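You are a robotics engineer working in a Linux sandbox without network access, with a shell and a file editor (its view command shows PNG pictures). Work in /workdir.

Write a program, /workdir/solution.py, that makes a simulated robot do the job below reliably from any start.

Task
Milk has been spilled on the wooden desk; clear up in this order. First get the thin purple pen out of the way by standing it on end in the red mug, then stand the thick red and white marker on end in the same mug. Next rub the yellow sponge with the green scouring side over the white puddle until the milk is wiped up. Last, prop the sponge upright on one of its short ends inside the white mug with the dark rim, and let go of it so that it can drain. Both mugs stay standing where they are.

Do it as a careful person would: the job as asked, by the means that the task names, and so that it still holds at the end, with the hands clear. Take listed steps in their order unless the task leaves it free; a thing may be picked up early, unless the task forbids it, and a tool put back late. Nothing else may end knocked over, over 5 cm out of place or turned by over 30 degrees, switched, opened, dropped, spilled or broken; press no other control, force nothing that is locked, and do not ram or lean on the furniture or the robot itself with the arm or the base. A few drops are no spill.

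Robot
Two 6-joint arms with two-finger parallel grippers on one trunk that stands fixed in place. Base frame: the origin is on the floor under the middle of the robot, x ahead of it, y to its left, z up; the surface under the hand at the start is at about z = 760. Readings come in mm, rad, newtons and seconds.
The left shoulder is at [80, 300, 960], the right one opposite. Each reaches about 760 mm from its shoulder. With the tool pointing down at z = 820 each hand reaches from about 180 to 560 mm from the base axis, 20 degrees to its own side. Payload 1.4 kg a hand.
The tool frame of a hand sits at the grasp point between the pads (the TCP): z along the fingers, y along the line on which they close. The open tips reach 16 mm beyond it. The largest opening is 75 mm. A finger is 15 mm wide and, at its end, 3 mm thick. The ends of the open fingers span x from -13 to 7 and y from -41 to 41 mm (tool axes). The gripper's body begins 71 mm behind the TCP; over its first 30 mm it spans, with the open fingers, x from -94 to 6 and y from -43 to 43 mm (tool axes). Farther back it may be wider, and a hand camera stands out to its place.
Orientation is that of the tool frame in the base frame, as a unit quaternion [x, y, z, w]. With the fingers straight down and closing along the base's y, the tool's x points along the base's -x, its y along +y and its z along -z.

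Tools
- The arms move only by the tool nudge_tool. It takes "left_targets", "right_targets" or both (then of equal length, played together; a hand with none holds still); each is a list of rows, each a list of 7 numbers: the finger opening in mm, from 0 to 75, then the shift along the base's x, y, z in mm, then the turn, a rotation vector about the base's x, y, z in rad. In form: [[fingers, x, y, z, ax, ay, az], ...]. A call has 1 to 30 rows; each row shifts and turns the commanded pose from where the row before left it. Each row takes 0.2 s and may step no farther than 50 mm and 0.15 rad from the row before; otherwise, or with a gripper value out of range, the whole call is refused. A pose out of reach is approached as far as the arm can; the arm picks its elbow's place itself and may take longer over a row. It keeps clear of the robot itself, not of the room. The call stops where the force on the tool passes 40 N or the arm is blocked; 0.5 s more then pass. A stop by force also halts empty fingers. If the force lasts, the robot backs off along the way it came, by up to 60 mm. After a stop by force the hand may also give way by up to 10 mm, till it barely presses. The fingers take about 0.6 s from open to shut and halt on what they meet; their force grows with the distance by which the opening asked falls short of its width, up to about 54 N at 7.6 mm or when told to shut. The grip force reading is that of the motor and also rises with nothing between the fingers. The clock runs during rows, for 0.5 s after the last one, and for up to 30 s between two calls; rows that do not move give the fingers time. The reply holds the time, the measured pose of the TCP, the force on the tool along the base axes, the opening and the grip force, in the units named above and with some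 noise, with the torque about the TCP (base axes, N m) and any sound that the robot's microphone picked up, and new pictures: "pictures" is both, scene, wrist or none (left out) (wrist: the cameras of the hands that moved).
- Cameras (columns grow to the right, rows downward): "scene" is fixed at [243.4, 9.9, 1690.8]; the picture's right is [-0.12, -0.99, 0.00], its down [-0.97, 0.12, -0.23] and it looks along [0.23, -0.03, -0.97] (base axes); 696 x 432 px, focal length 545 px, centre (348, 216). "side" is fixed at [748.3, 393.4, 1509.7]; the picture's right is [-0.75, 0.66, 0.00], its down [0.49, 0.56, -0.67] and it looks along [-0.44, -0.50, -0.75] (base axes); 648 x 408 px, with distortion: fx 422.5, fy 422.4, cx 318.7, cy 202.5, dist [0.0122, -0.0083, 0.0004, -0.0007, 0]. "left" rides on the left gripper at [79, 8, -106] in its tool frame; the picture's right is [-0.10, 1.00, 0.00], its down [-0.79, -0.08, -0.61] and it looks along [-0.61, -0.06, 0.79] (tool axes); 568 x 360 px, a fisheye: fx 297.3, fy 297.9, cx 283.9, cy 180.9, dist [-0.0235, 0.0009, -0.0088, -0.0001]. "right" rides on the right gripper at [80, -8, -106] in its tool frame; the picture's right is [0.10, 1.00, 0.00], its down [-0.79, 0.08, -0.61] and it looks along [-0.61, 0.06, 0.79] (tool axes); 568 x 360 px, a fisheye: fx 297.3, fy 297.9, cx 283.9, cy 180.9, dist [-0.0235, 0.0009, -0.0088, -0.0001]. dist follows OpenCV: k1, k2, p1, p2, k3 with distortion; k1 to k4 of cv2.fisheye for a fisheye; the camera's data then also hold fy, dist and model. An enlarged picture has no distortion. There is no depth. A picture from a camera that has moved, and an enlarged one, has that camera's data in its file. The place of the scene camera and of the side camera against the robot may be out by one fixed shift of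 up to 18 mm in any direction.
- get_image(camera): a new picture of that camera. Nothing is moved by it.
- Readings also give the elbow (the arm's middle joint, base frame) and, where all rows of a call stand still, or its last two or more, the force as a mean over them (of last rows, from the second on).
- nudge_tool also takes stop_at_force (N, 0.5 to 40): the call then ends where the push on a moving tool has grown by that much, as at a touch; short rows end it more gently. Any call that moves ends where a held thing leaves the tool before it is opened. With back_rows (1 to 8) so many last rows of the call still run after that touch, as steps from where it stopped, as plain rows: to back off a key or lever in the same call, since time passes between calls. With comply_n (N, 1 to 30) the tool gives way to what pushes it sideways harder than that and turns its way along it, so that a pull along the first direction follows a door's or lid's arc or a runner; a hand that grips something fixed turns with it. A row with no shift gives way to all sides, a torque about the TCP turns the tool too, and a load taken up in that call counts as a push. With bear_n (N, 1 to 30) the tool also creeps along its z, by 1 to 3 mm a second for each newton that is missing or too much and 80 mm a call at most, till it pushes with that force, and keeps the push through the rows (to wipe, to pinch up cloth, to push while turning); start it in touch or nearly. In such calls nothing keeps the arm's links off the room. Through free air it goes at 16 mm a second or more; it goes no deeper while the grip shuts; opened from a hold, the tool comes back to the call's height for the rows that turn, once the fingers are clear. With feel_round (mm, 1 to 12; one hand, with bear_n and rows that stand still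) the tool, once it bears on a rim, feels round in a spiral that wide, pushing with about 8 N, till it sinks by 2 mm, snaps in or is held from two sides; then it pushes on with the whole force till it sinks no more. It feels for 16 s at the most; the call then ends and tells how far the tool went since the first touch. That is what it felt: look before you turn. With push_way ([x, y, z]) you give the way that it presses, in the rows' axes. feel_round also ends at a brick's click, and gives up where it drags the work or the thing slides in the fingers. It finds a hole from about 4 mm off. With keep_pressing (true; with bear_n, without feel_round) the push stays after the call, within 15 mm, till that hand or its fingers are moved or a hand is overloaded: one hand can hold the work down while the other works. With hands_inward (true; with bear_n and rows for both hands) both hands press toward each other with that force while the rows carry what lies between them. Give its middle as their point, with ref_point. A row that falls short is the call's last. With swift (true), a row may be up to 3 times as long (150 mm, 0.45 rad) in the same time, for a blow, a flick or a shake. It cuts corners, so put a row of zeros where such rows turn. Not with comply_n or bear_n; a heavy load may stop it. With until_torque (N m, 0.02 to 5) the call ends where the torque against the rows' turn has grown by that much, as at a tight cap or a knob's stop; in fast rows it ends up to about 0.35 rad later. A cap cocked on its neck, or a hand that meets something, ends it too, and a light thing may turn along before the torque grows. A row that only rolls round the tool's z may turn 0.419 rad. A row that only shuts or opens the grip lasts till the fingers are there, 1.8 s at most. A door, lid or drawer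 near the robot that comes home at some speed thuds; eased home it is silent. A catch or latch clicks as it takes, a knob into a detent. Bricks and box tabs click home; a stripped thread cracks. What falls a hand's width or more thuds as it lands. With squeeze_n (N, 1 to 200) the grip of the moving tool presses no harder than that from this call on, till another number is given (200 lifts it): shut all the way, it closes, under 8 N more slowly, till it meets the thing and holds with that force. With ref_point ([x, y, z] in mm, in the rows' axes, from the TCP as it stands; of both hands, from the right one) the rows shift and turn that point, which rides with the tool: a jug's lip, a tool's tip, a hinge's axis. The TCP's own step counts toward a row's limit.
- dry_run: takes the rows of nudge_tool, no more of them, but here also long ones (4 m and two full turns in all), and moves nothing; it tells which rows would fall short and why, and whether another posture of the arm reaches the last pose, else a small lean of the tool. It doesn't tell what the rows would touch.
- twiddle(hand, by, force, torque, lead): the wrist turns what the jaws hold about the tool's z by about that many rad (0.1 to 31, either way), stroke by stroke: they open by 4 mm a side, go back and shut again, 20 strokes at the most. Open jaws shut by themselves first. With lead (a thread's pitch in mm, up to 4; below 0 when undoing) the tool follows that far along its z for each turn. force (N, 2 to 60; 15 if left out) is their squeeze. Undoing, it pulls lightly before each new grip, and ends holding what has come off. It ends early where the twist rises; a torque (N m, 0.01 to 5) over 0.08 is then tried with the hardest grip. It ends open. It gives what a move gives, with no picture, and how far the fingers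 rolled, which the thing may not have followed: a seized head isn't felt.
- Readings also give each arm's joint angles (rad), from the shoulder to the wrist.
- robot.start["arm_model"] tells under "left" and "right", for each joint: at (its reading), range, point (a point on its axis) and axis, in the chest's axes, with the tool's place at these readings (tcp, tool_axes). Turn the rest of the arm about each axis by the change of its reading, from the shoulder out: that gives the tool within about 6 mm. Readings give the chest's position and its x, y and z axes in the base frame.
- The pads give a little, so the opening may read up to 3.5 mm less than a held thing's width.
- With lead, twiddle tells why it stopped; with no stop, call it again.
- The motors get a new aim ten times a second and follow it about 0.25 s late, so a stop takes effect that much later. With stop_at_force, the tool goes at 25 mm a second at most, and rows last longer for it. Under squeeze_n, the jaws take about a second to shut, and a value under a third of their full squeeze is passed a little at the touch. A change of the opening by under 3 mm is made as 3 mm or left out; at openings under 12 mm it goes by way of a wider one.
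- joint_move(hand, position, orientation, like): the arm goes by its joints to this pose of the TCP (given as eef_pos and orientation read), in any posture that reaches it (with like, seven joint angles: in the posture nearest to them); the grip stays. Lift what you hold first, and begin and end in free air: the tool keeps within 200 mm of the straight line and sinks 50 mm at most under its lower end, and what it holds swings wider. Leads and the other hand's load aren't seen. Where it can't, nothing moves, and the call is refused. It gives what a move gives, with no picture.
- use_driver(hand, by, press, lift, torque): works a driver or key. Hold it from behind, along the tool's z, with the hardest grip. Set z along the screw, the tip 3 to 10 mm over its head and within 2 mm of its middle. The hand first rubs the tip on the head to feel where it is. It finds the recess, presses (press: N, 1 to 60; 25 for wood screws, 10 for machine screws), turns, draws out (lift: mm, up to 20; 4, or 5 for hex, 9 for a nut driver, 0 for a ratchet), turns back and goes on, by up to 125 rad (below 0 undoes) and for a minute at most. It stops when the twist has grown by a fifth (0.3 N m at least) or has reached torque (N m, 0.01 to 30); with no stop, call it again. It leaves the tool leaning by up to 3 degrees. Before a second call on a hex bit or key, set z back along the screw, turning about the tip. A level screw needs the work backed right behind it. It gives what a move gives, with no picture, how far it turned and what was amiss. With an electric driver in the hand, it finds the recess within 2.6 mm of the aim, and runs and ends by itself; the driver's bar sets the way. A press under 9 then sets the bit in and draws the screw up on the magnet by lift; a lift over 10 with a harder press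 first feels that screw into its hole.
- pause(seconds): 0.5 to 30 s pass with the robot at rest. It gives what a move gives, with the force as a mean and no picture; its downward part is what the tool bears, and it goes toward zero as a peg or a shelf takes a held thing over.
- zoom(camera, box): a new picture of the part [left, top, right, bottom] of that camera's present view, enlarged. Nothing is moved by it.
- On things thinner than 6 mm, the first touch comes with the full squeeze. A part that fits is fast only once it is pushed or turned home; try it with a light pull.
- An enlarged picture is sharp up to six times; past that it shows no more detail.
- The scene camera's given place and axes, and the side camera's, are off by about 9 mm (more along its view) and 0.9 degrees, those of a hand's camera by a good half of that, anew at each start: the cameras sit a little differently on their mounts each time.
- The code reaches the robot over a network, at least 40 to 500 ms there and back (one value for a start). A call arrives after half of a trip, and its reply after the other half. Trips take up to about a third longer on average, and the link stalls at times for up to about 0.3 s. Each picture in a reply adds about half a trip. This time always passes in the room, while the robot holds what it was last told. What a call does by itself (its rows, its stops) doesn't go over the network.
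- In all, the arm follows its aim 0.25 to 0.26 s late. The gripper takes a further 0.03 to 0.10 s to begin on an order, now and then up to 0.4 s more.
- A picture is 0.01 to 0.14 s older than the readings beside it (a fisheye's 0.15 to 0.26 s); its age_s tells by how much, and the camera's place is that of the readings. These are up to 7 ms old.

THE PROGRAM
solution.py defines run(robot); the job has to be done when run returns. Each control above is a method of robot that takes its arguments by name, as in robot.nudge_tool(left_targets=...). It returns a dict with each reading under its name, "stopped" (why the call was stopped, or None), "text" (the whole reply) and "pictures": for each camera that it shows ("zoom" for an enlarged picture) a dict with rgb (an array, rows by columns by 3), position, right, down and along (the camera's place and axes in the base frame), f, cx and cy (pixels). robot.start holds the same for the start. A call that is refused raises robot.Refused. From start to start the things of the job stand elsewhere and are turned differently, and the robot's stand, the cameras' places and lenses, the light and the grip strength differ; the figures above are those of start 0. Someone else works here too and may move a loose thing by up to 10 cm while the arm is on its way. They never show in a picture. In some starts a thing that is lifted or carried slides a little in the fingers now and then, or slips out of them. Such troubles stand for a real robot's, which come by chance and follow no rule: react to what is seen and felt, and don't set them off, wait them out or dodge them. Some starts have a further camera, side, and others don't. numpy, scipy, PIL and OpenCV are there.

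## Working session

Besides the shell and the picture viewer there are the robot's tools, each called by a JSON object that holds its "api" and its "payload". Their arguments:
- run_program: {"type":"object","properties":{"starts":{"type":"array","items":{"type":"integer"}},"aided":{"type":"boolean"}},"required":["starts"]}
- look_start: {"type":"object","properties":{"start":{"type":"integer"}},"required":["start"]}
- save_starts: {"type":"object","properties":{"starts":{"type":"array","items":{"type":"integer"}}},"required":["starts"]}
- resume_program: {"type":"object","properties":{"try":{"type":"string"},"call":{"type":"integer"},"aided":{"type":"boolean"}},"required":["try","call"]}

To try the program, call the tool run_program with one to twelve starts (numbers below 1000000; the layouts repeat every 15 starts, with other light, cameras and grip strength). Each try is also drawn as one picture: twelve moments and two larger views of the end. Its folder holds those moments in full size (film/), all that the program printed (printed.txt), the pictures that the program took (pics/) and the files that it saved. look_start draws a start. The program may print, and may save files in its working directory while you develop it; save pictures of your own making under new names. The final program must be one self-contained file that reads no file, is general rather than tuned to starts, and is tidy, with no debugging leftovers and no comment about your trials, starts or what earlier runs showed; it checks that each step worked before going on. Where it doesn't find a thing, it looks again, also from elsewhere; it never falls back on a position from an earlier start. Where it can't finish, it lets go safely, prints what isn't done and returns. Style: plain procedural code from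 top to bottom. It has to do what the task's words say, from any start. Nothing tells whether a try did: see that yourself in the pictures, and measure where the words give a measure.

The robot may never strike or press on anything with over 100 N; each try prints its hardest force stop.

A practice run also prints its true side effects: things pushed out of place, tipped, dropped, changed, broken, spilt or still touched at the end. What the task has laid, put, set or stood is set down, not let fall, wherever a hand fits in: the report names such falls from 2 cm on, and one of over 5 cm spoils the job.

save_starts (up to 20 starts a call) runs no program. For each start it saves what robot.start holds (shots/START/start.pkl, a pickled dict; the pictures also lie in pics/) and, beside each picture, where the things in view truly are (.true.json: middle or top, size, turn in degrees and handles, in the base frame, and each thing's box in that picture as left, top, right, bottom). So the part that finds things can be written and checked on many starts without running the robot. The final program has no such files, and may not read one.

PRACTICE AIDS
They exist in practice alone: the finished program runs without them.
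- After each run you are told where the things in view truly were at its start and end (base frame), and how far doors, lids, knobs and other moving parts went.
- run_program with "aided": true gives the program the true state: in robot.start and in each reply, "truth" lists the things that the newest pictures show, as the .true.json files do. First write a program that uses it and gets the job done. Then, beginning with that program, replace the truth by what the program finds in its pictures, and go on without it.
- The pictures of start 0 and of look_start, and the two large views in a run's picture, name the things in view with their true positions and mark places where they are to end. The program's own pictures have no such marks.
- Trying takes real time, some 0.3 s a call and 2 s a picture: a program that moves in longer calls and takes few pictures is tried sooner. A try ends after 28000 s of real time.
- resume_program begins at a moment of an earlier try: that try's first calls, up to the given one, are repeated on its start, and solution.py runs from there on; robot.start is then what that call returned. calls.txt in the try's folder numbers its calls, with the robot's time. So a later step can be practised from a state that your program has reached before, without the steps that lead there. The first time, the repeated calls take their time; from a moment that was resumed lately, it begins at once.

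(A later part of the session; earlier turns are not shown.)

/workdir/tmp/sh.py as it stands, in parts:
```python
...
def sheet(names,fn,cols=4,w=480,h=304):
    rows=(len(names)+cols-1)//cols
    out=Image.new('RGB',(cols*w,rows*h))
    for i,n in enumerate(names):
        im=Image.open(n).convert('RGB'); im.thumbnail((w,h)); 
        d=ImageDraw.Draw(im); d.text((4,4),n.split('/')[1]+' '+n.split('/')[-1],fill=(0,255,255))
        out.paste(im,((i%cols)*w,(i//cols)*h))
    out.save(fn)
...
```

View /workdir/tmp/m.png

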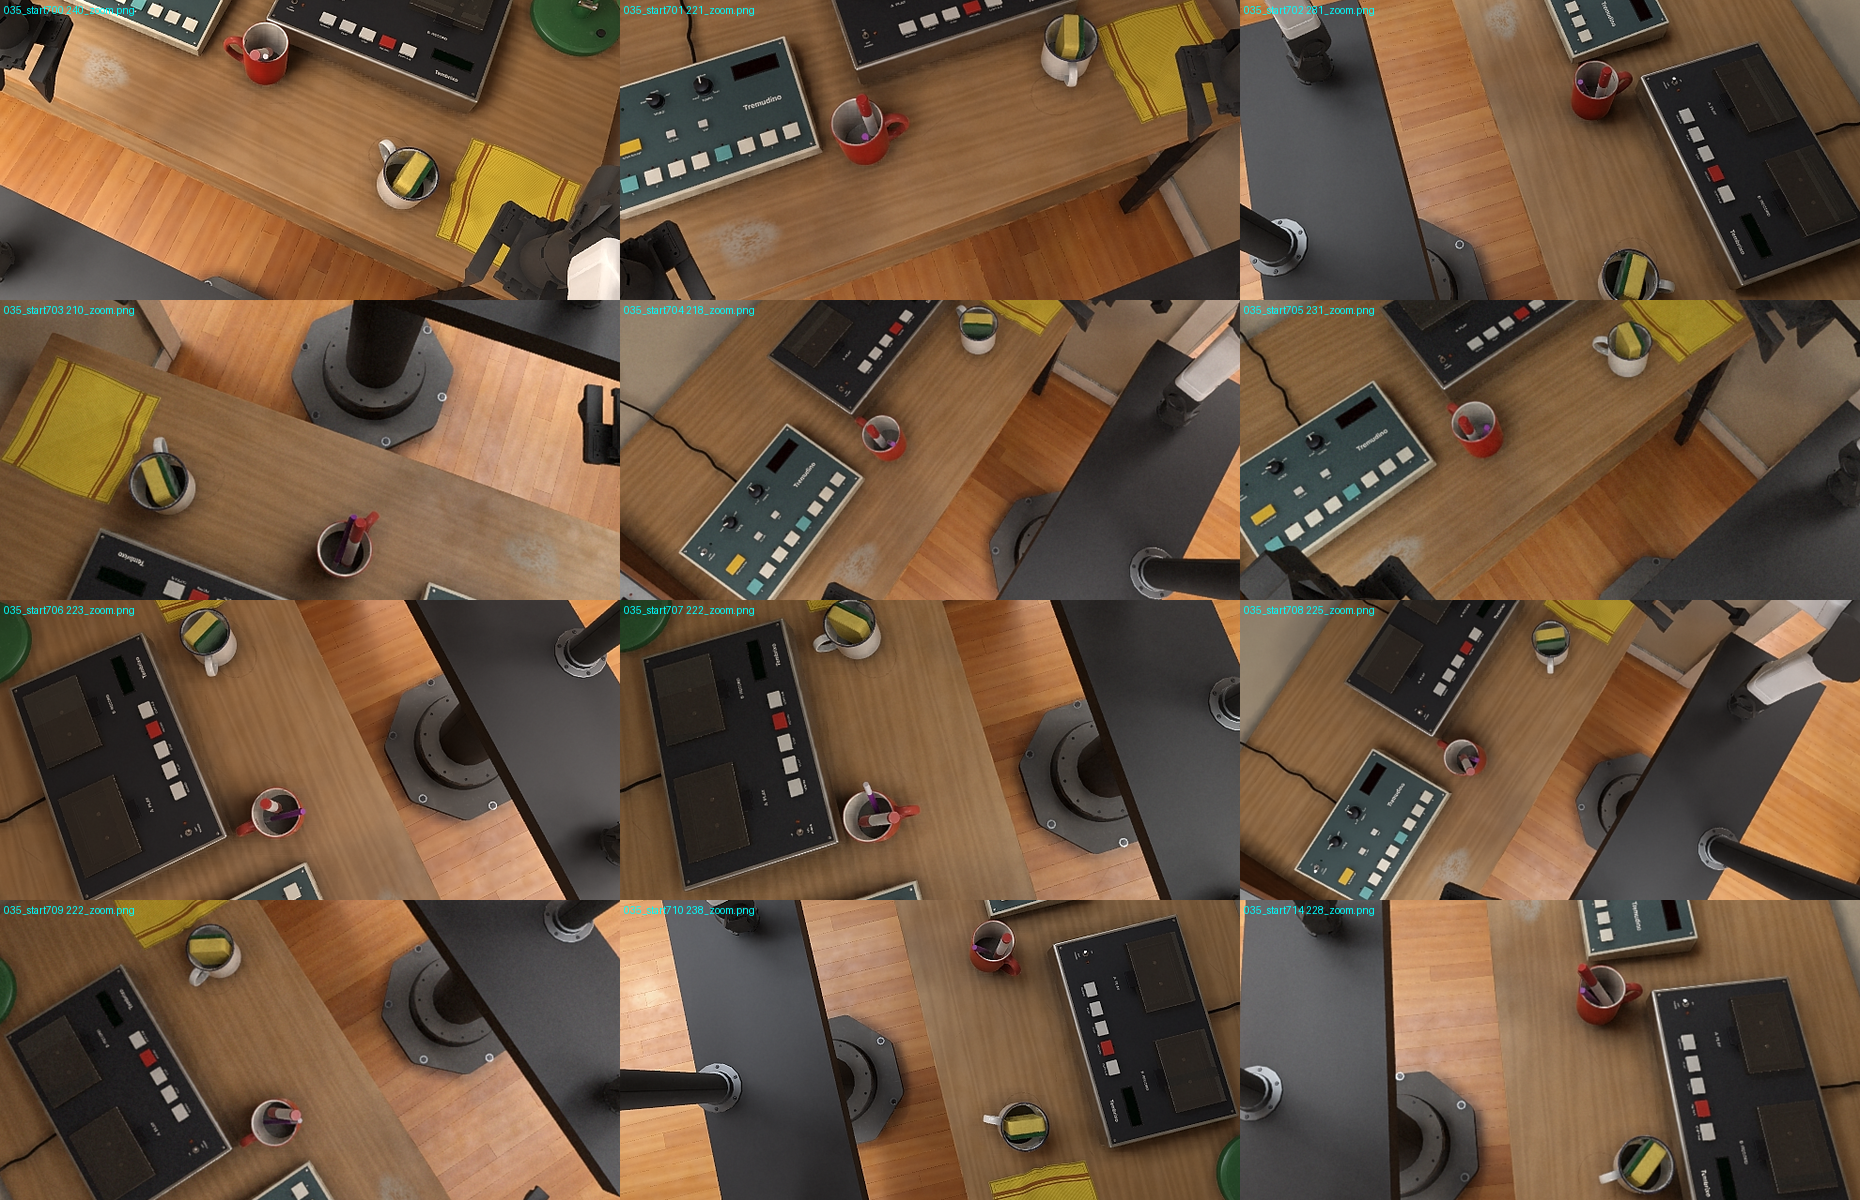

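```bash
cd /workdir && cmp solution.py tmp/final_035.py && echo same && wc -l solution.py && ls -d */ && ls -d */035* 2>/dev/null; grep -nE "open\(|truth|pickle|imwrite|np\.load|start [0-9]+" solution.py | head
```

```text
same
1557 solution.py
__pycache__/
pics/
runs/
shots/
src/
start0/
tmp/
runs/035_start700
runs/035_start701
runs/035_start702
runs/035_start703
runs/035_start704
runs/035_start705
runs/035_start706
runs/035_start707
runs/035_start708
runs/035_start709
runs/035_start710
runs/035_start714
```

```bash
cd /workdir && for s in 700 702 703 710; do d=$(ls -d */035_start$s 2>/dev/null | head -1); echo "== $d"; ls $d; cat $d/printed.txt; done; cat tmp/sh.py
```

```text
== runs/035_start700
calls.txt
film
film.png
pics
printed.txt
solution.py
Setback: the marker is unseen
== runs/035_start702
calls.txt
film
film.png
pics
printed.txt
solution.py
Setback: the marker is moved
Setback: the marker can't be stood up from this grip
== runs/035_start703
calls.txt
film
film.png
pics
printed.txt
solution.py
Setback: the right hand was stopped: stopped in row 9 (right hand): the force on the tool passed its limit at 40 N (the readings are from after the stop); the commanded pose is now the measured one
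== runs/035_start710
calls.txt
film
film.png
pics
printed.txt
solution.py
Setback: the marker is unseen
import sys
from PIL import Image, ImageDraw
def sheet(names,fn,cols=4,w=480,h=304):
    rows=(len(names)+cols-1)//cols
    out=Image.new('RGB',(cols*w,rows*h))
    for i,n in enumerate(names):
        im=Image.open(n).convert('RGB'); im.thumbnail((w,h)); 
        d=ImageDraw.Draw(im); d.text((4,4),n.split('/')[1]+' '+n.split('/')[-1],fill=(0,255,255))
        out.paste(im,((i%cols)*w,(i//cols)*h))
    out.save(fn)
if __name__=='__main__':
    import glob
    run,cols=sys.argv[1],int(sys.argv[2])
    names=[glob.glob(f'runs/{run}/pics/{int(n):03d}_*.png')[0] for n in sys.argv[3:]]
    sheet(names,'tmp/m.png',cols,1800//cols,int(1800//cols*0.635))
```

```bash
cd /workdir && for s in 700 702 710; do echo "== $s"; head -40 runs/035_start$s/calls.txt | cut -c1-170; ls runs/035_start$s/pics/*.png | xargs -n1 basename | head -24 | tr '\n' ' '; echo; done; echo == 703; grep -n -i -B4 -A3 "stop" runs/035_start703/calls.txt | grep -vi stop_at | cut -c1-220 | head -40; wc -l runs/035_start703/calls.txt
```

```text
== 700
1 1.8 s nudge_tool
2 3.5 s nudge_tool
3 3.8 s get_image
4 4.2 s get_image
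5 4.5 s zoom
6 7.2 s zoom
7 7.7 s zoom
8 11.2 s nudge_tool
9 11.5 s get_image
10 12.1 s get_image
11 12.5 s zoom
12 14.9 s nudge_tool
13 16.5 s nudge_tool
14 16.7 s get_image
15 18.6 s nudge_tool
16 18.8 s get_image
17 20.5 s nudge_tool
18 22.1 s nudge_tool
19 23.7 s nudge_tool
20 25.3 s nudge_tool
21 26.5 s nudge_tool
22 28.6 s nudge_tool
23 30.4 s nudge_tool
24 30.7 s get_image
25 35.6 s nudge_tool
26 35.8 s get_image
27 36.3 s get_image
28 36.7 s zoom
29 41.1 s nudge_tool
30 41.3 s get_image
31 43.0 s nudge_tool
32 43.3 s get_image
33 44.8 s nudge_tool
34 46.1 s nudge_tool
35 47.5 s nudge_tool
36 47.8 s get_image
37 49.3 s nudge_tool
38 50.7 s nudge_tool
39 52.1 s nudge_tool
40 53.4 s nudge_tool
000_left.png 000_right.png 000_scene.png 000_side.png 003_left.png 004_right.png 005_zoom.png 006_zoom.png 008_zoom.png 010_left.png 011_left.png 012_zoom.png 016_left.png 019_left.png 029_left.png 032_left.png 033_left.png 034_zoom.png 037_left.png 039_left.png 044_left.png 051_left.png 055_left.png 058_zoom.png 
== 702
1 1.6 s nudge_tool
2 3.3 s nudge_tool
3 3.4 s get_image
4 3.7 s get_image
5 3.9 s zoom
6 6.6 s zoom
7 6.9 s zoom
8 10.6 s nudge_tool
9 10.7 s get_image
10 11.2 s get_image
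11 11.4 s zoom
12 13.6 s nudge_tool
13 15.1 s nudge_tool
14 15.2 s get_image
15 17.2 s nudge_tool
16 17.3 s get_image
17 18.9 s nudge_tool
18 20.4 s nudge_tool
19 21.8 s nudge_tool
20 23.3 s nudge_tool
21 24.3 s nudge_tool
22 26.4 s nudge_tool
23 28.0 s nudge_tool
24 28.2 s get_image
25 33.1 s nudge_tool
26 33.2 s get_image
27 33.6 s get_image
28 33.8 s zoom
29 37.2 s nudge_tool
30 37.4 s get_image
31 38.8 s nudge_tool
32 38.9 s get_image
33 40.3 s nudge_tool
34 41.6 s nudge_tool
35 42.8 s nudge_tool
36 43.0 s get_image
37 44.4 s nudge_tool
38 45.7 s nudge_tool
39 46.9 s nudge_tool
40 48.2 s nudge_tool
000_left.png 000_right.png 000_scene.png 000_side.png 003_left.png 004_right.png 005_zoom.png 006_zoom.png 008_zoom.png 010_left.png 011_left.png 012_zoom.png 016_left.png 018_left.png 028_left.png 031_left.png 032_left.png 033_zoom.png 035_left.png 038_left.png 042_left.png 050_left.png 053_left.png 056_zoom.png 
== 710
1 1.7 s nudge_tool
2 3.5 s nudge_tool
3 3.7 s get_image
4 4.1 s get_image
5 4.6 s zoom
6 7.5 s zoom
7 8.0 s zoom
8 11.4 s nudge_tool
9 11.7 s get_image
10 12.3 s get_image
11 12.8 s zoom
12 15.2 s nudge_tool
13 16.7 s nudge_tool
14 17.0 s get_image
15 18.9 s nudge_tool
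16 19.2 s get_image
17 20.9 s nudge_tool
18 22.6 s nudge_tool
19 24.2 s nudge_tool
20 25.7 s nudge_tool
21 26.9 s nudge_tool
22 29.2 s nudge_tool
23 31.1 s nudge_tool
24 31.3 s get_image
25 35.8 s nudge_tool
26 36.0 s get_image
27 36.6 s get_image
28 37.0 s zoom
29 40.2 s nudge_tool
30 40.5 s get_image
31 42.1 s nudge_tool
32 42.4 s get_image
33 44.6 s nudge_tool
34 44.9 s get_image
35 46.5 s nudge_tool
36 47.9 s nudge_tool
37 48.2 s get_image
38 49.8 s nudge_tool
39 51.2 s nudge_tool
40 52.5 s nudge_tool
000_left.png 000_right.png 000_scene.png 000_side.png 003_left.png 004_right.png 005_zoom.png 006_zoom.png 008_zoom.png 010_left.png 011_left.png 012_zoom.png 016_left.png 019_left.png 029_left.png 032_left.png 033_left.png 034_zoom.png 036_left.png 039_left.png 041_left.png 045_left.png 052_left.png 056_left.png 
== 703
183 runs/035_start703/calls.txtxargs: basename: terminated by signal 13
xargs: basename: terminated by signal 13
xargs: basename: terminated by signal 13
```

```bash
cd /workdir && grep -n -E "unseen|\"moved\"|can't be stood up" solution.py
```

```text
1164:    """Finds a thing anew in a hand's picture. Tells whether it was "unseen", "there" or has "moved".
1172:        return "unseen"
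1185:    return "there" if there else "moved"
1367:        raise Setback(f"the {name} can't be stood up from this grip")
1379:        if found == "unseen":
1380:            raise Setback(f"the {mug_name} is unseen")
1389:            if found == "moved":
1417:        if blocked or found == "moved" or off > 38:
```

```bash
cd /workdir && sed -n 1160,1186p solution.py; sed -n 1318,1370p solution.py; for s in 700 702 710; do ls runs/035_start$s/pics/*.png | xargs -n1 basename | tr '\n' ' '; echo; echo; done; awk 'NR>=75 && NR<=135' runs/035_start703/calls.txt | tr '\n' ';'; echo; ls runs/035_start703/pics/*.png | xargs -n1 basename | tr '\n' ' '; ls runs/035_start703/film
```

```text
    STANDING.update({other: moved(pose, shift) for other, pose in STANDING.items() if HOME[other] == name})


def track(picture, hand, name, span, leeway, tilt_doubt):
    """Finds a thing anew in a hand's picture. Tells whether it was "unseen", "there" or has "moved".

    The tilt that a mug or the sponge seems to have is the hand's own, and corrects its readings.
    A shift within the leeway is taken for the cameras' disagreement, and all known places follow it.
    """
    expected = THINGS[name]
    pose, quality = locate(picture, name, expected[0], (span, span), (8, tilt_doubt), expected)
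    if quality < 0.45:
        return "unseen"
    turn, point = levelling(pose), AIM[hand][0]
    if name not in RODS and tilt_doubt > 0.01 and quality > 0.6 and np.linalg.norm(rotvec(turn @ LEVEL[hand])) < 0.2:
        LEVEL[hand], AIM[hand] = turn @ LEVEL[hand], (point, turn @ AIM[hand][1])
        pose = point + turn @ (pose[0] - point), turn @ pose[1]
    shift = pose[0] - expected[0]
    there = np.linalg.norm(shift[:2]) < leeway
    for other in THINGS if there else [name]:
        shift_thing(other, shift)
    if there:
        SPOTS.update({kind: points + shift for kind, points in SPOTS.items()})
    if name not in MUGS:
        THINGS[name] = pose[0], levelling(pose) @ pose[1]
    return "there" if there else "moved"

    needed = min(room(body, obstacles(name)) - 4, 25)
    check_neighbours(robot, name, hand_picture(robot, hand))
    if room(body, obstacles(name)) < needed:
        raise Setback(f"there is no room for the hand at the {name}")
    grip = grip_on(name, THINGS[name], style)
    glide(robot, hand, moved(grip, (placed(AIM[hand], FINGERTIP) - placed(grip, FINGERTIP)) * Z))
    if name in RODS:
        straddle_rod(robot, hand, name, style)
    else:
        straddle_sponge(robot, hand, style)
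    HELD[hand] = name, hold_for(name, THINGS.pop(name), style)
    set_fingers(robot, hand, 0 if name in RODS else 48 if style[3] < 25 else 42)
    if not holds(hand) or name in RODS and abs(NOW[hand + "_opening"] - WIDTH[name]) > 6:
        let_go(robot, hand)
        raise Setback(f"the fingers have missed the {name}")
    if gap(balls_of(name, compose(tool(hand), HELD[hand][1])), obstacles()) < 8:
        glide(robot, hand, moved(AIM[hand], 10 * Z), 10)
        glide(robot, hand, moved(AIM[hand], way_out(hand, tool(hand))), 10)
    rise(robot, hand, 110)
    look_at_load(robot, hand, seen_before=False)
    FAILED.pop()


def let_go(robot, hand):
    """Opens the fingers, draws them away and gives the picture from there."""
    name, hold = HELD[hand]
    set_fingers(robot, hand, OPEN[name])
    del HELD[hand]
    if name == "sponge":
        return leave_sponge(robot, hand, compose(tool(hand), hold))
    glide(robot, hand, moved(tool(hand), 70 * Z), 18)
    return hand_picture(robot, hand)


def lay_down(robot, hand):
    """Lays the held thing on a free spot of the desk and takes the hand off it."""
    travel(robot, hand, moved(best_rest(hand, *HELD[hand]), 85 * Z))
    look_at_load(robot, hand)
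    steer(robot, hand, moved(best_rest(hand, *HELD[hand]), 8 * Z))
    touch_down(robot, hand, 2)
    if HELD[hand][0] == "sponge":
        lift_off(robot, hand)
    let_go(robot, hand)


def plan_placing(hand):
    name, hold = HELD[hand]
    danger, placing = best_placing(hand, name, hold)
    if danger > 2 or release_height(hand, name, hold, placing) > MUG_FLOOR + 25 - HEIGHT[HOME[name]]:
        raise Setback(f"the {name} can't be stood up from this grip")
    return placing


000_left.png 000_right.png 000_scene.png 000_side.png 003_left.png 004_right.png 005_zoom.png 006_zoom.png 008_zoom.png 010_left.png 011_left.png 012_zoom.png 016_left.png 019_left.png 029_left.png 032_left.png 033_left.png 034_zoom.png 037_left.png 039_left.png 044_left.png 051_left.png 055_left.png 058_zoom.png 059_zoom.png 060_zoom.png 063_left.png 064_left.png 065_zoom.png 068_left.png 071_left.png 075_zoom.png 076_zoom.png 077_zoom.png 080_left.png 081_left.png 082_zoom.png 085_left.png 088_left.png 090_left.png 102_left.png 105_left.png 106_left.png 107_zoom.png 109_left.png 111_left.png 116_left.png 123_left.png 125_left.png 129_left.png 131_zoom.png 132_zoom.png 133_zoom.png 136_right.png 137_right.png 138_zoom.png 141_right.png 143_right.png 145_right.png 148_right.png 151_right.png 153_right.png 154_zoom.png 177_right.png 179_right.png 191_right.png 195_zoom.png 196_zoom.png 197_zoom.png 198_zoom.png 200_right.png 201_right.png 202_zoom.png 205_right.png 208_right.png 210_right.png 212_right.png 215_right.png 219_right.png 220_right.png 221_zoom.png 223_right.png 225_right.png 227_right.png 230_right.png 235_right.png 238_right.png 240_zoom.png 241_zoom.png 242_zoom.png 

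000_left.png 000_right.png 000_scene.png 000_side.png 003_left.png 004_right.png 005_zoom.png 006_zoom.png 008_zoom.png 010_left.png 011_left.png 012_zoom.png 016_left.png 018_left.png 028_left.png 031_left.png 032_left.png 033_zoom.png 035_left.png 038_left.png 042_left.png 050_left.png 053_left.png 056_zoom.png 057_zoom.png 058_zoom.png 061_left.png 062_left.png 063_zoom.png 066_left.png 070_zoom.png 071_zoom.png 073_zoom.png 075_left.png 076_left.png 077_zoom.png 081_left.png 084_left.png 093_left.png 097_left.png 098_left.png 099_zoom.png 103_left.png 114_left.png 117_zoom.png 119_zoom.png 120_zoom.png 123_left.png 124_left.png 125_zoom.png 128_left.png 130_left.png 140_left.png 142_left.png 143_left.png 144_zoom.png 147_left.png 149_left.png 152_left.png 159_left.png 161_left.png 164_left.png 167_zoom.png 168_zoom.png 169_zoom.png 171_right.png 172_right.png 173_zoom.png 177_right.png 179_right.png 181_right.png 183_right.png 186_right.png 189_right.png 190_zoom.png 216_right.png 218_right.png 231_right.png 235_zoom.png 236_zoom.png 237_zoom.png 238_zoom.png 240_right.png 241_right.png 242_zoom.png 245_right.png 247_right.png 250_right.png 252_right.png 254_right.png 258_right.png 260_right.png 261_right.png 262_zoom.png 265_right.png 267_right.png 271_right.png 275_right.png 278_right.png 281_zoom.png 282_zoom.png 283_zoom.png 

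000_left.png 000_right.png 000_scene.png 000_side.png 003_left.png 004_right.png 005_zoom.png 006_zoom.png 008_zoom.png 010_left.png 011_left.png 012_zoom.png 016_left.png 019_left.png 029_left.png 032_left.png 033_left.png 034_zoom.png 036_left.png 039_left.png 041_left.png 045_left.png 052_left.png 056_left.png 059_zoom.png 060_zoom.png 061_zoom.png 064_left.png 065_left.png 066_zoom.png 069_left.png 074_zoom.png 075_zoom.png 076_zoom.png 079_left.png 080_left.png 081_zoom.png 085_left.png 087_left.png 099_left.png 102_left.png 103_left.png 104_zoom.png 106_left.png 109_left.png 113_left.png 120_left.png 122_left.png 126_left.png 128_zoom.png 129_zoom.png 131_zoom.png 133_right.png 134_right.png 135_zoom.png 139_right.png 141_right.png 143_right.png 145_right.png 149_right.png 151_right.png 152_zoom.png 175_right.png 177_right.png 188_right.png 192_zoom.png 193_zoom.png 194_zoom.png 195_zoom.png 197_right.png 198_right.png 199_zoom.png 203_right.png 205_right.png 207_right.png 209_right.png 212_right.png 215_right.png 216_right.png 217_zoom.png 219_right.png 221_right.png 223_right.png 226_right.png 231_right.png 233_right.png 236_right.png 238_zoom.png 239_zoom.png 240_zoom.png 

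75 91.5 s nudge_tool;76 92.7 s nudge_tool;77 93.9 s nudge_tool;78 94.0 s get_image;79 95.3 s nudge_tool;80 96.6 s nudge_tool;81 97.8 s nudge_tool;82 99.0 s nudge_tool;83 100.2 s nudge_tool;84 100.3 s get_image;85 101.5 s nudge_tool;86 103.3 s nudge_tool;87 103.4 s get_image;88 107.0 s nudge_tool;89 107.1 s zoom;90 109.6 s zoom;91 109.9 s zoom;92 113.4 s nudge_tool;93 113.5 s get_image;94 113.9 s get_image;95 114.1 s zoom;96 115.6 s nudge_tool;97 116.8 s nudge_tool;98 116.9 s get_image;99 118.4 s nudge_tool;100 118.5 s get_image;101 120.0 s nudge_tool;102 120.1 s get_image;103 121.4 s nudge_tool;104 121.5 s get_image;105 123.8 s nudge_tool;106 125.3 s nudge_tool;107 125.4 s get_image;108 128.2 s nudge_tool;109 128.3 s get_image;110 128.7 s zoom;111 130.7 s nudge_tool;112 132.1 s nudge_tool;113 133.5 s nudge_tool;114 134.9 s nudge_tool;115 136.3 s nudge_tool;116 137.3 s nudge_tool;117 139.7 s nudge_tool;118 142.2 s nudge_tool;119 144.6 s nudge_tool;120 147.0 s nudge_tool;121 149.4 s nudge_tool;122 151.8 s nudge_tool;123 154.1 s nudge_tool;124 155.9 s nudge_tool;125 158.0 s nudge_tool;126 158.1 s get_image;127 160.2 s nudge_tool;128 161.6 s nudge_tool;129 163.0 s nudge_tool;130 164.4 s nudge_tool;131 165.4 s nudge_tool;132 166.4 s nudge_tool;133 167.5 s nudge_tool;134 168.5 s nudge_tool;135 169.5 s nudge_tool;
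000_left.png 000_right.png 000_scene.png 000_side.png 003_left.png 004_right.png 005_zoom.png 006_zoom.png 008_zoom.png 010_left.png 011_left.png 012_zoom.png 016_left.png 018_left.png 028_left.png 031_left.png 032_left.png 033_zoom.png 035_left.png 037_left.png 042_left.png 049_left.png 053_left.png 056_zoom.png 057_zoom.png 058_zoom.png 061_left.png 062_left.png 063_zoom.png 066_left.png 069_left.png 078_left.png 081_left.png 082_left.png 083_zoom.png 085_left.png 088_left.png 092_left.png 099_left.png 103_left.png 106_zoom.png 107_zoom.png 108_zoom.png 111_right.png 112_right.png 113_zoom.png 116_right.png 118_right.png 121_right.png 123_right.png 126_right.png 129_right.png 130_zoom.png 149_right.png 161_right.png 165_zoom.png 166_zoom.png 167_zoom.png 168_zoom.png 171_right.png 172_right.png 173_zoom.png 176_right.png 178_right.png 180_right.png 182_right.png 186_right.png 188_right.png 189_right.png 190_zoom.png 192_right.png 195_right.png 199_right.png 204_right.png 208_right.png 210_zoom.png 211_zoom.png 212_zoom.png 00_0s.png
01_19s.png
02_31s.png
03_49s.png
04_69s.png
05_90s.png
06_101s.png
07_120s.png
08_145s.png
09_173s.png
10_193s.png
11_224s.png
```

View /workdir/runs/035_start703/film.png

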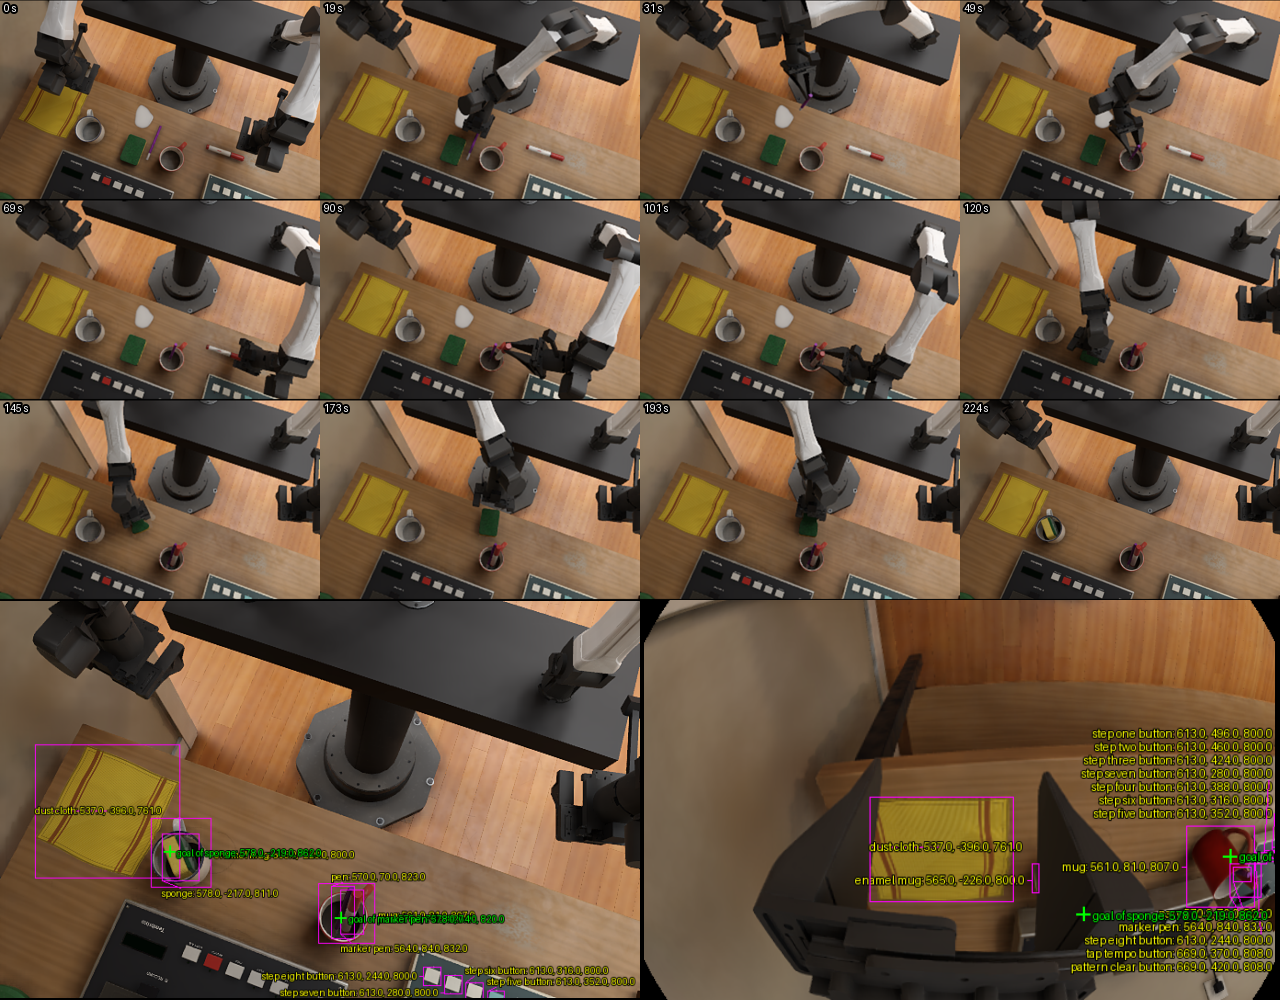

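View /workdir/runs/035_start702/film.png

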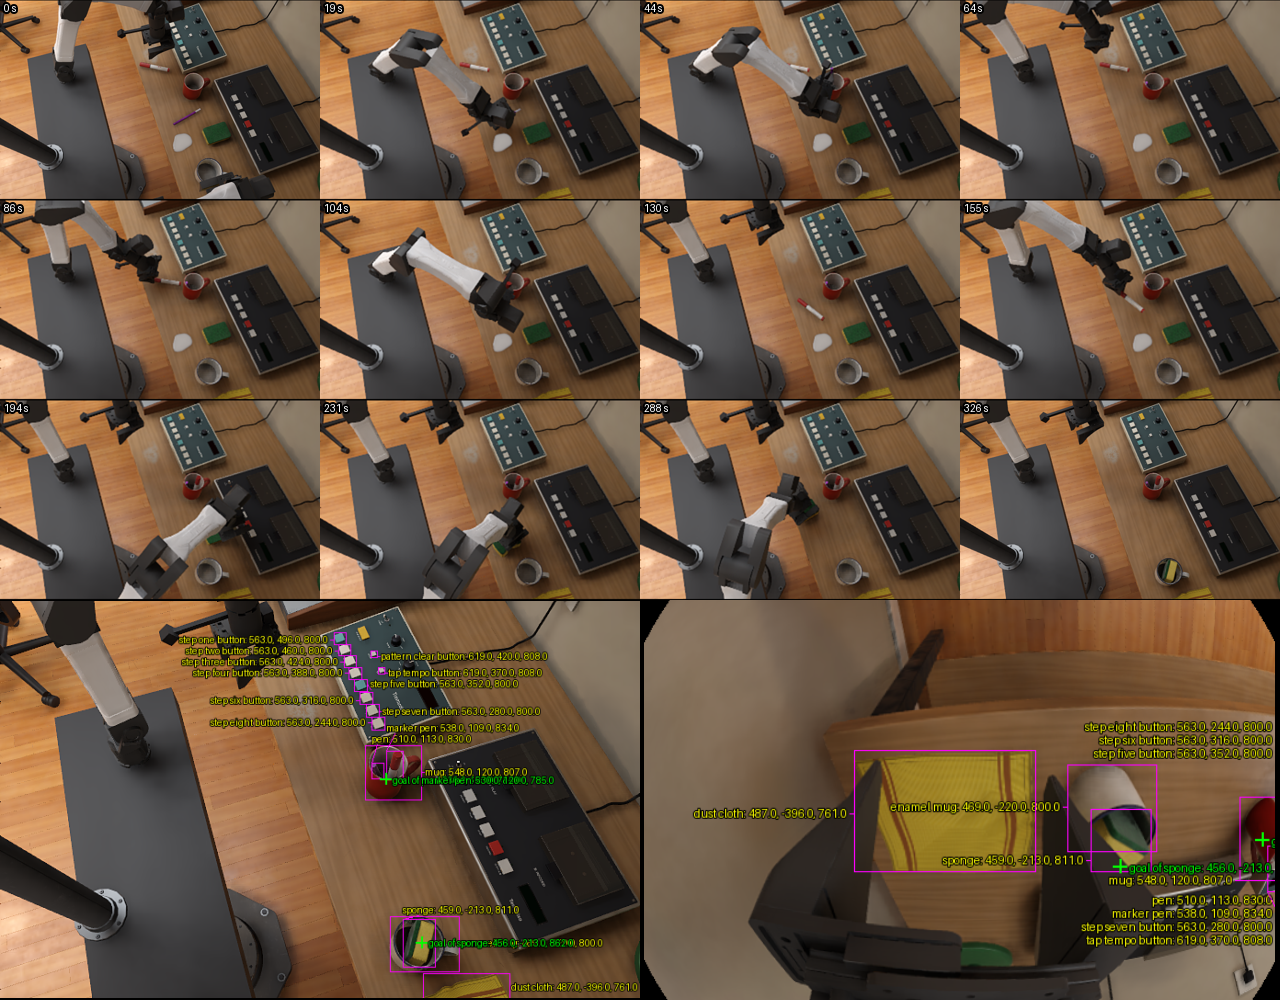

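```bash
cd /workdir && python3 - <<'E'
import sys, glob
sys.path.insert(0,'tmp')
from sh import sheet
L=[('035_start700',[58,71,75]),('035_start702',[56,66,70]),('035_start710',[59,69,74]),('035_start702',[93,97,103]),('035_start703',[130,149,161])]
names=[glob.glob(f'runs/{r}/pics/{n:03d}_*.png')[0] for r,ns in L for n in ns]
sheet(names,'tmp/m.png',3,560,350)
E
grep -n "^def wipe" -A62 solution.py | cut -c1-150
```

```text
1428:def wipe(robot, hand):
1429-    """Sets the held sponge on the milk and rubs it round in loops, as wide as the neighbours allow.
1430-
1431-    Where the sponge clings to the desk and lags behind the hand's command, the hand presses less.
1432-    """
1433-    _, aside, yaw = best_stroke(hand, *HELD[hand])
1434-    travel(robot, hand, moved(resting_pose(*HELD[hand], SPOTS["milk"].mean(0) + aside, yaw), 85 * Z))
1435-    check_neighbours(robot, "sponge", look_at_load(robot, hand))
1436-    middle, fixed = resting_pose(*HELD[hand], SPOTS["milk"].mean(0) + aside, yaw), obstacles()
1437-    margin = min(room(hand_balls(hand, middle, OPENING[hand], HELD[hand]), fixed) / 2, 12)
1438-    if margin < 0:
1439-        raise Setback("there is no room for the hand at the milk")
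1440-    steer(robot, hand, moved(middle, 8 * Z))
1441-    touch_down(robot, hand, 7)
1442-    level = AIM[hand][0][2] - middle[0][2]
1443-    for count, widest in enumerate((15, 25, 35, 42, 42, 42, 42, 42, 42, 30, 0)):
1444-        path, before = [AIM[hand]], tool(hand)[0]
1445-        for angle in yaw + np.pi * (count + 0.5 + np.arange(1, 9) / 8):
1446-            for radius in np.linspace(widest, 0, 12):
1447-                pose = moved(middle, radius * heading(angle))
1448-                if slack(hand, pose) > 0.05 and room(hand_balls(hand, pose, OPENING[hand], HELD[hand]), fixed) > margin:
1449-                    break
1450-            path += line_path(path[-1], moved(pose, level * Z), 22)[1:]
1451-        follow(robot, hand, path)
1452-        lag = (np.linalg.norm(path[-1][0] - path[0][0]) - np.linalg.norm(tool(hand)[0] - before)) / 2
1453-        level += np.clip((lag - 12) / 4, 0, 3)
1454-    rise(robot, hand, 100)
1455-    look_at_load(robot, hand)
1456-
1457-
1458-def tip_over(robot, name):
1459-    """Lays an upset sponge flat again with a sideways push of the open fingers."""
1460-    danger, hand, style, way = best_push(name)
1461-    if danger > TOO_RISKY:
1462-        raise Setback(f"there is no way to the {name}")
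1463-    FAILED.append((name, hand, style[0]))
1464-    travel(robot, hand, moved(grip_on(name, THINGS[name], style), 100 * Z), 75)
1465-    look_at_thing(robot, hand, name, 70, 45, 0.06)
1466-    come_over(robot, hand, name, style, (50, 50), 8)
1467-    steer(robot, hand, grip_on(name, THINGS[name], style))
1468-    glide(robot, hand, moved(AIM[hand], PUSH * way), 10)
1469-    rise(robot, hand, 160)
1470-    FAILED.pop()
1471-
1472-
1473-def attempt(robot, name):
1474-    """One try at the next step with this thing; one that lies badly for that step is first laid elsewhere."""
1475-    purpose = "wipe" if name == "sponge" and len(SPOTS["milk"]) else "stand"
1476-    danger, hand, style = best_grip(name, purpose)
1477-    if danger > 0.7 + 0.5 * SHIFTED.count(name):
1478-        other = best_grip(name, "shift")
1479-        if other[0] < danger - 0.2:
1480-            purpose, (danger, hand, style) = "shift", other
1481-            SHIFTED.append(name)
1482-    if danger > TOO_RISKY:
1483-        raise Setback(f"there is no way to take the {name}")
1484-    pick_up(robot, name, hand, style)
1485-    if purpose == "wipe":
1486-        wipe(robot, hand)
1487-    if purpose == "stand":
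1488-        stand_in_mug(robot, hand)
1489-    else:
1490-        lay_down(robot, hand)
```

View /workdir/tmp/m.png

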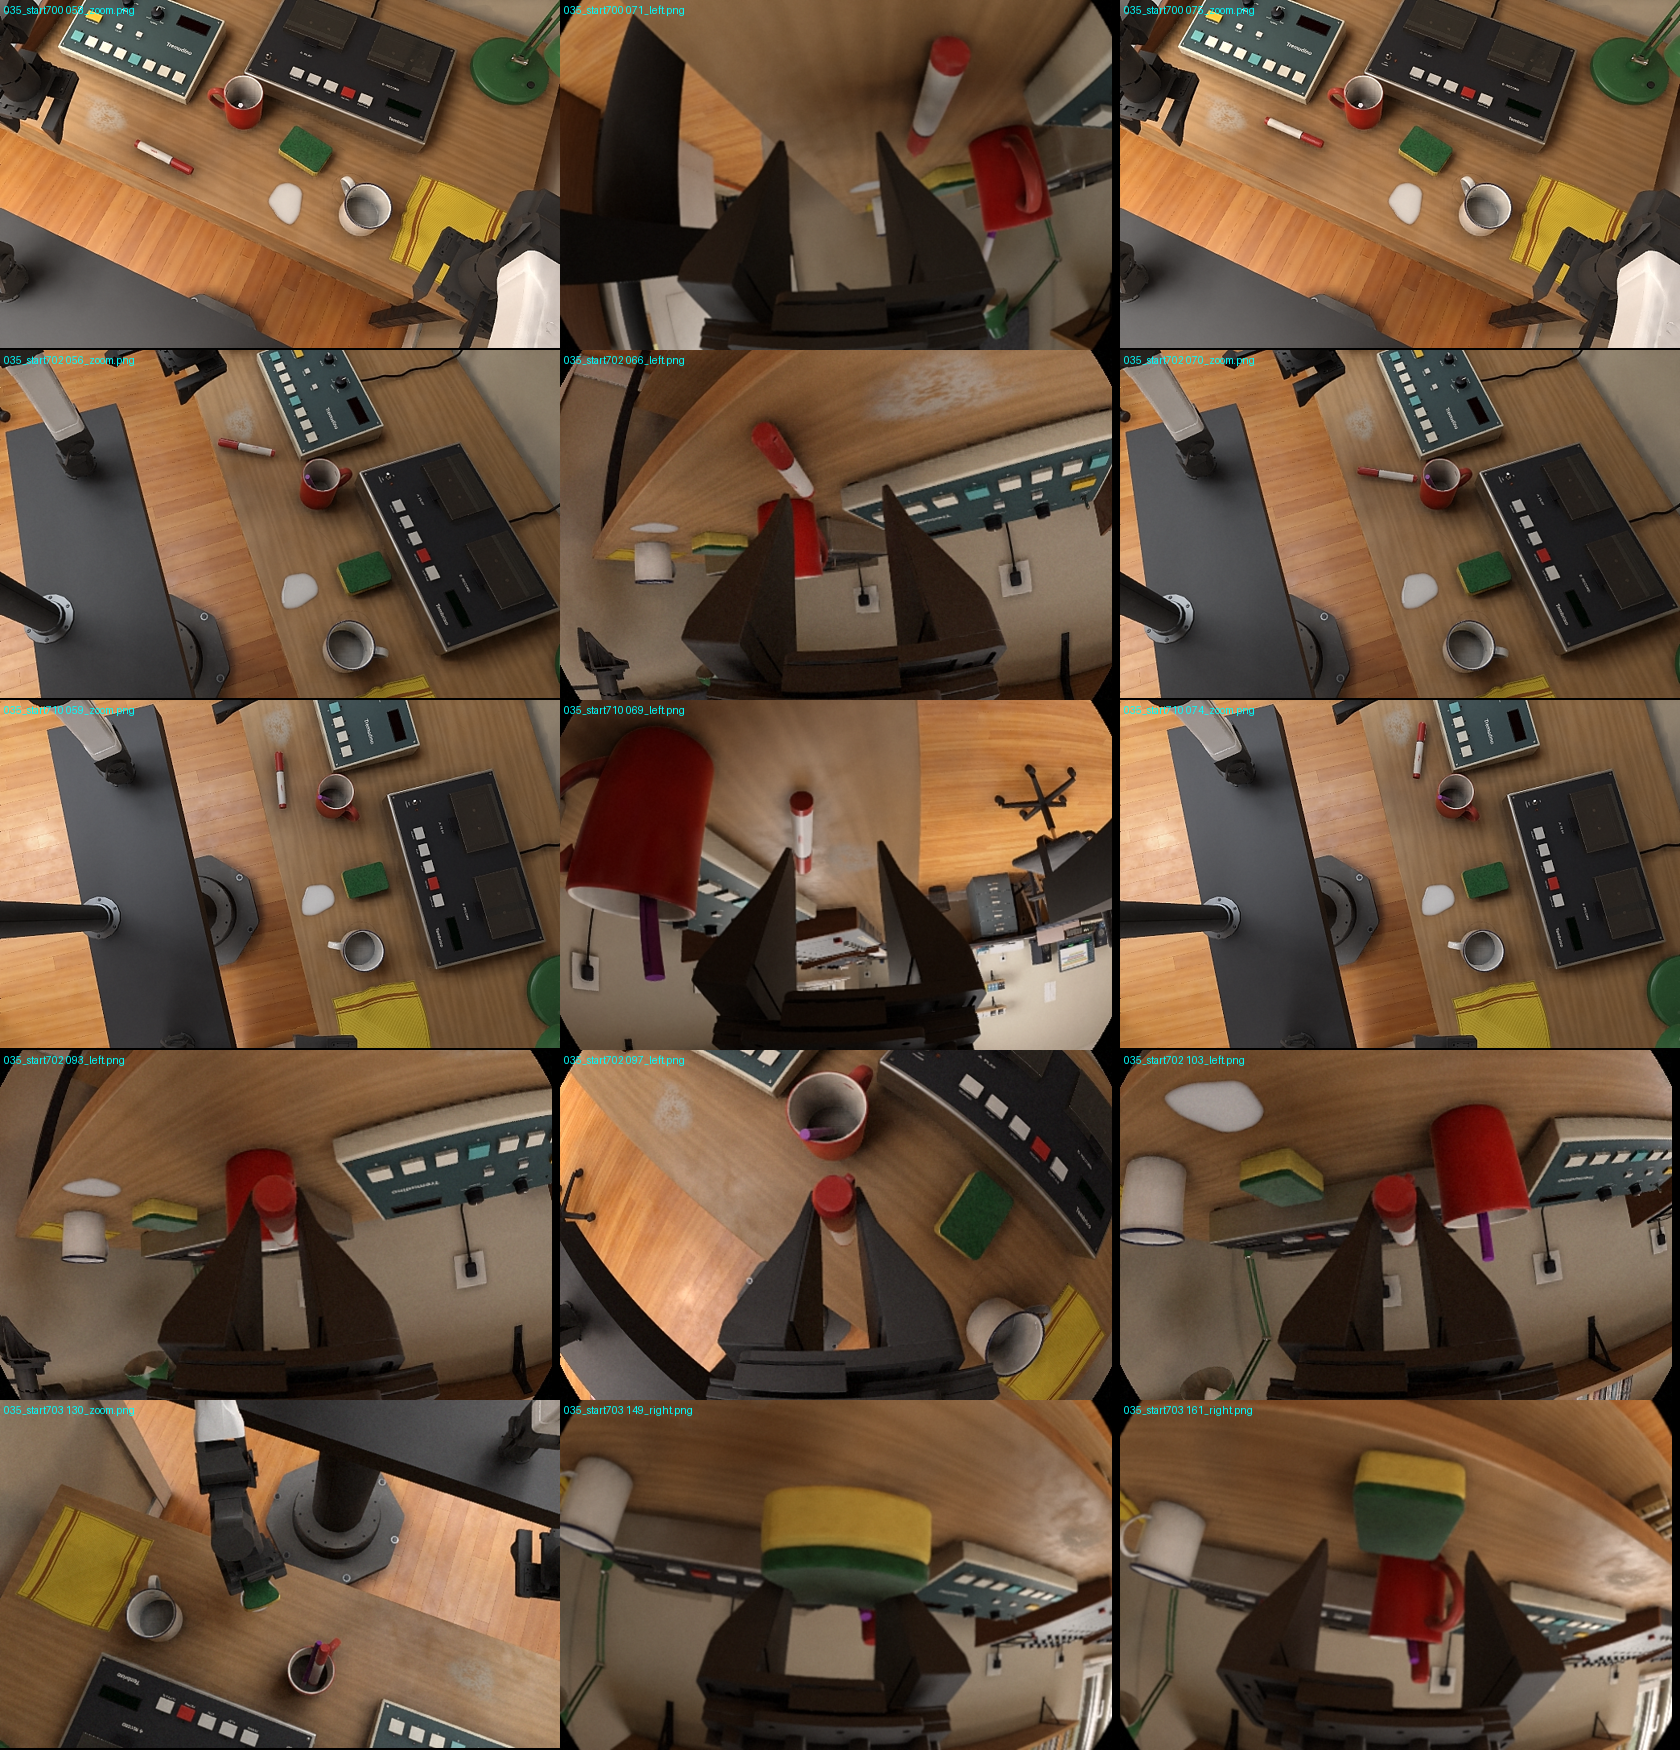

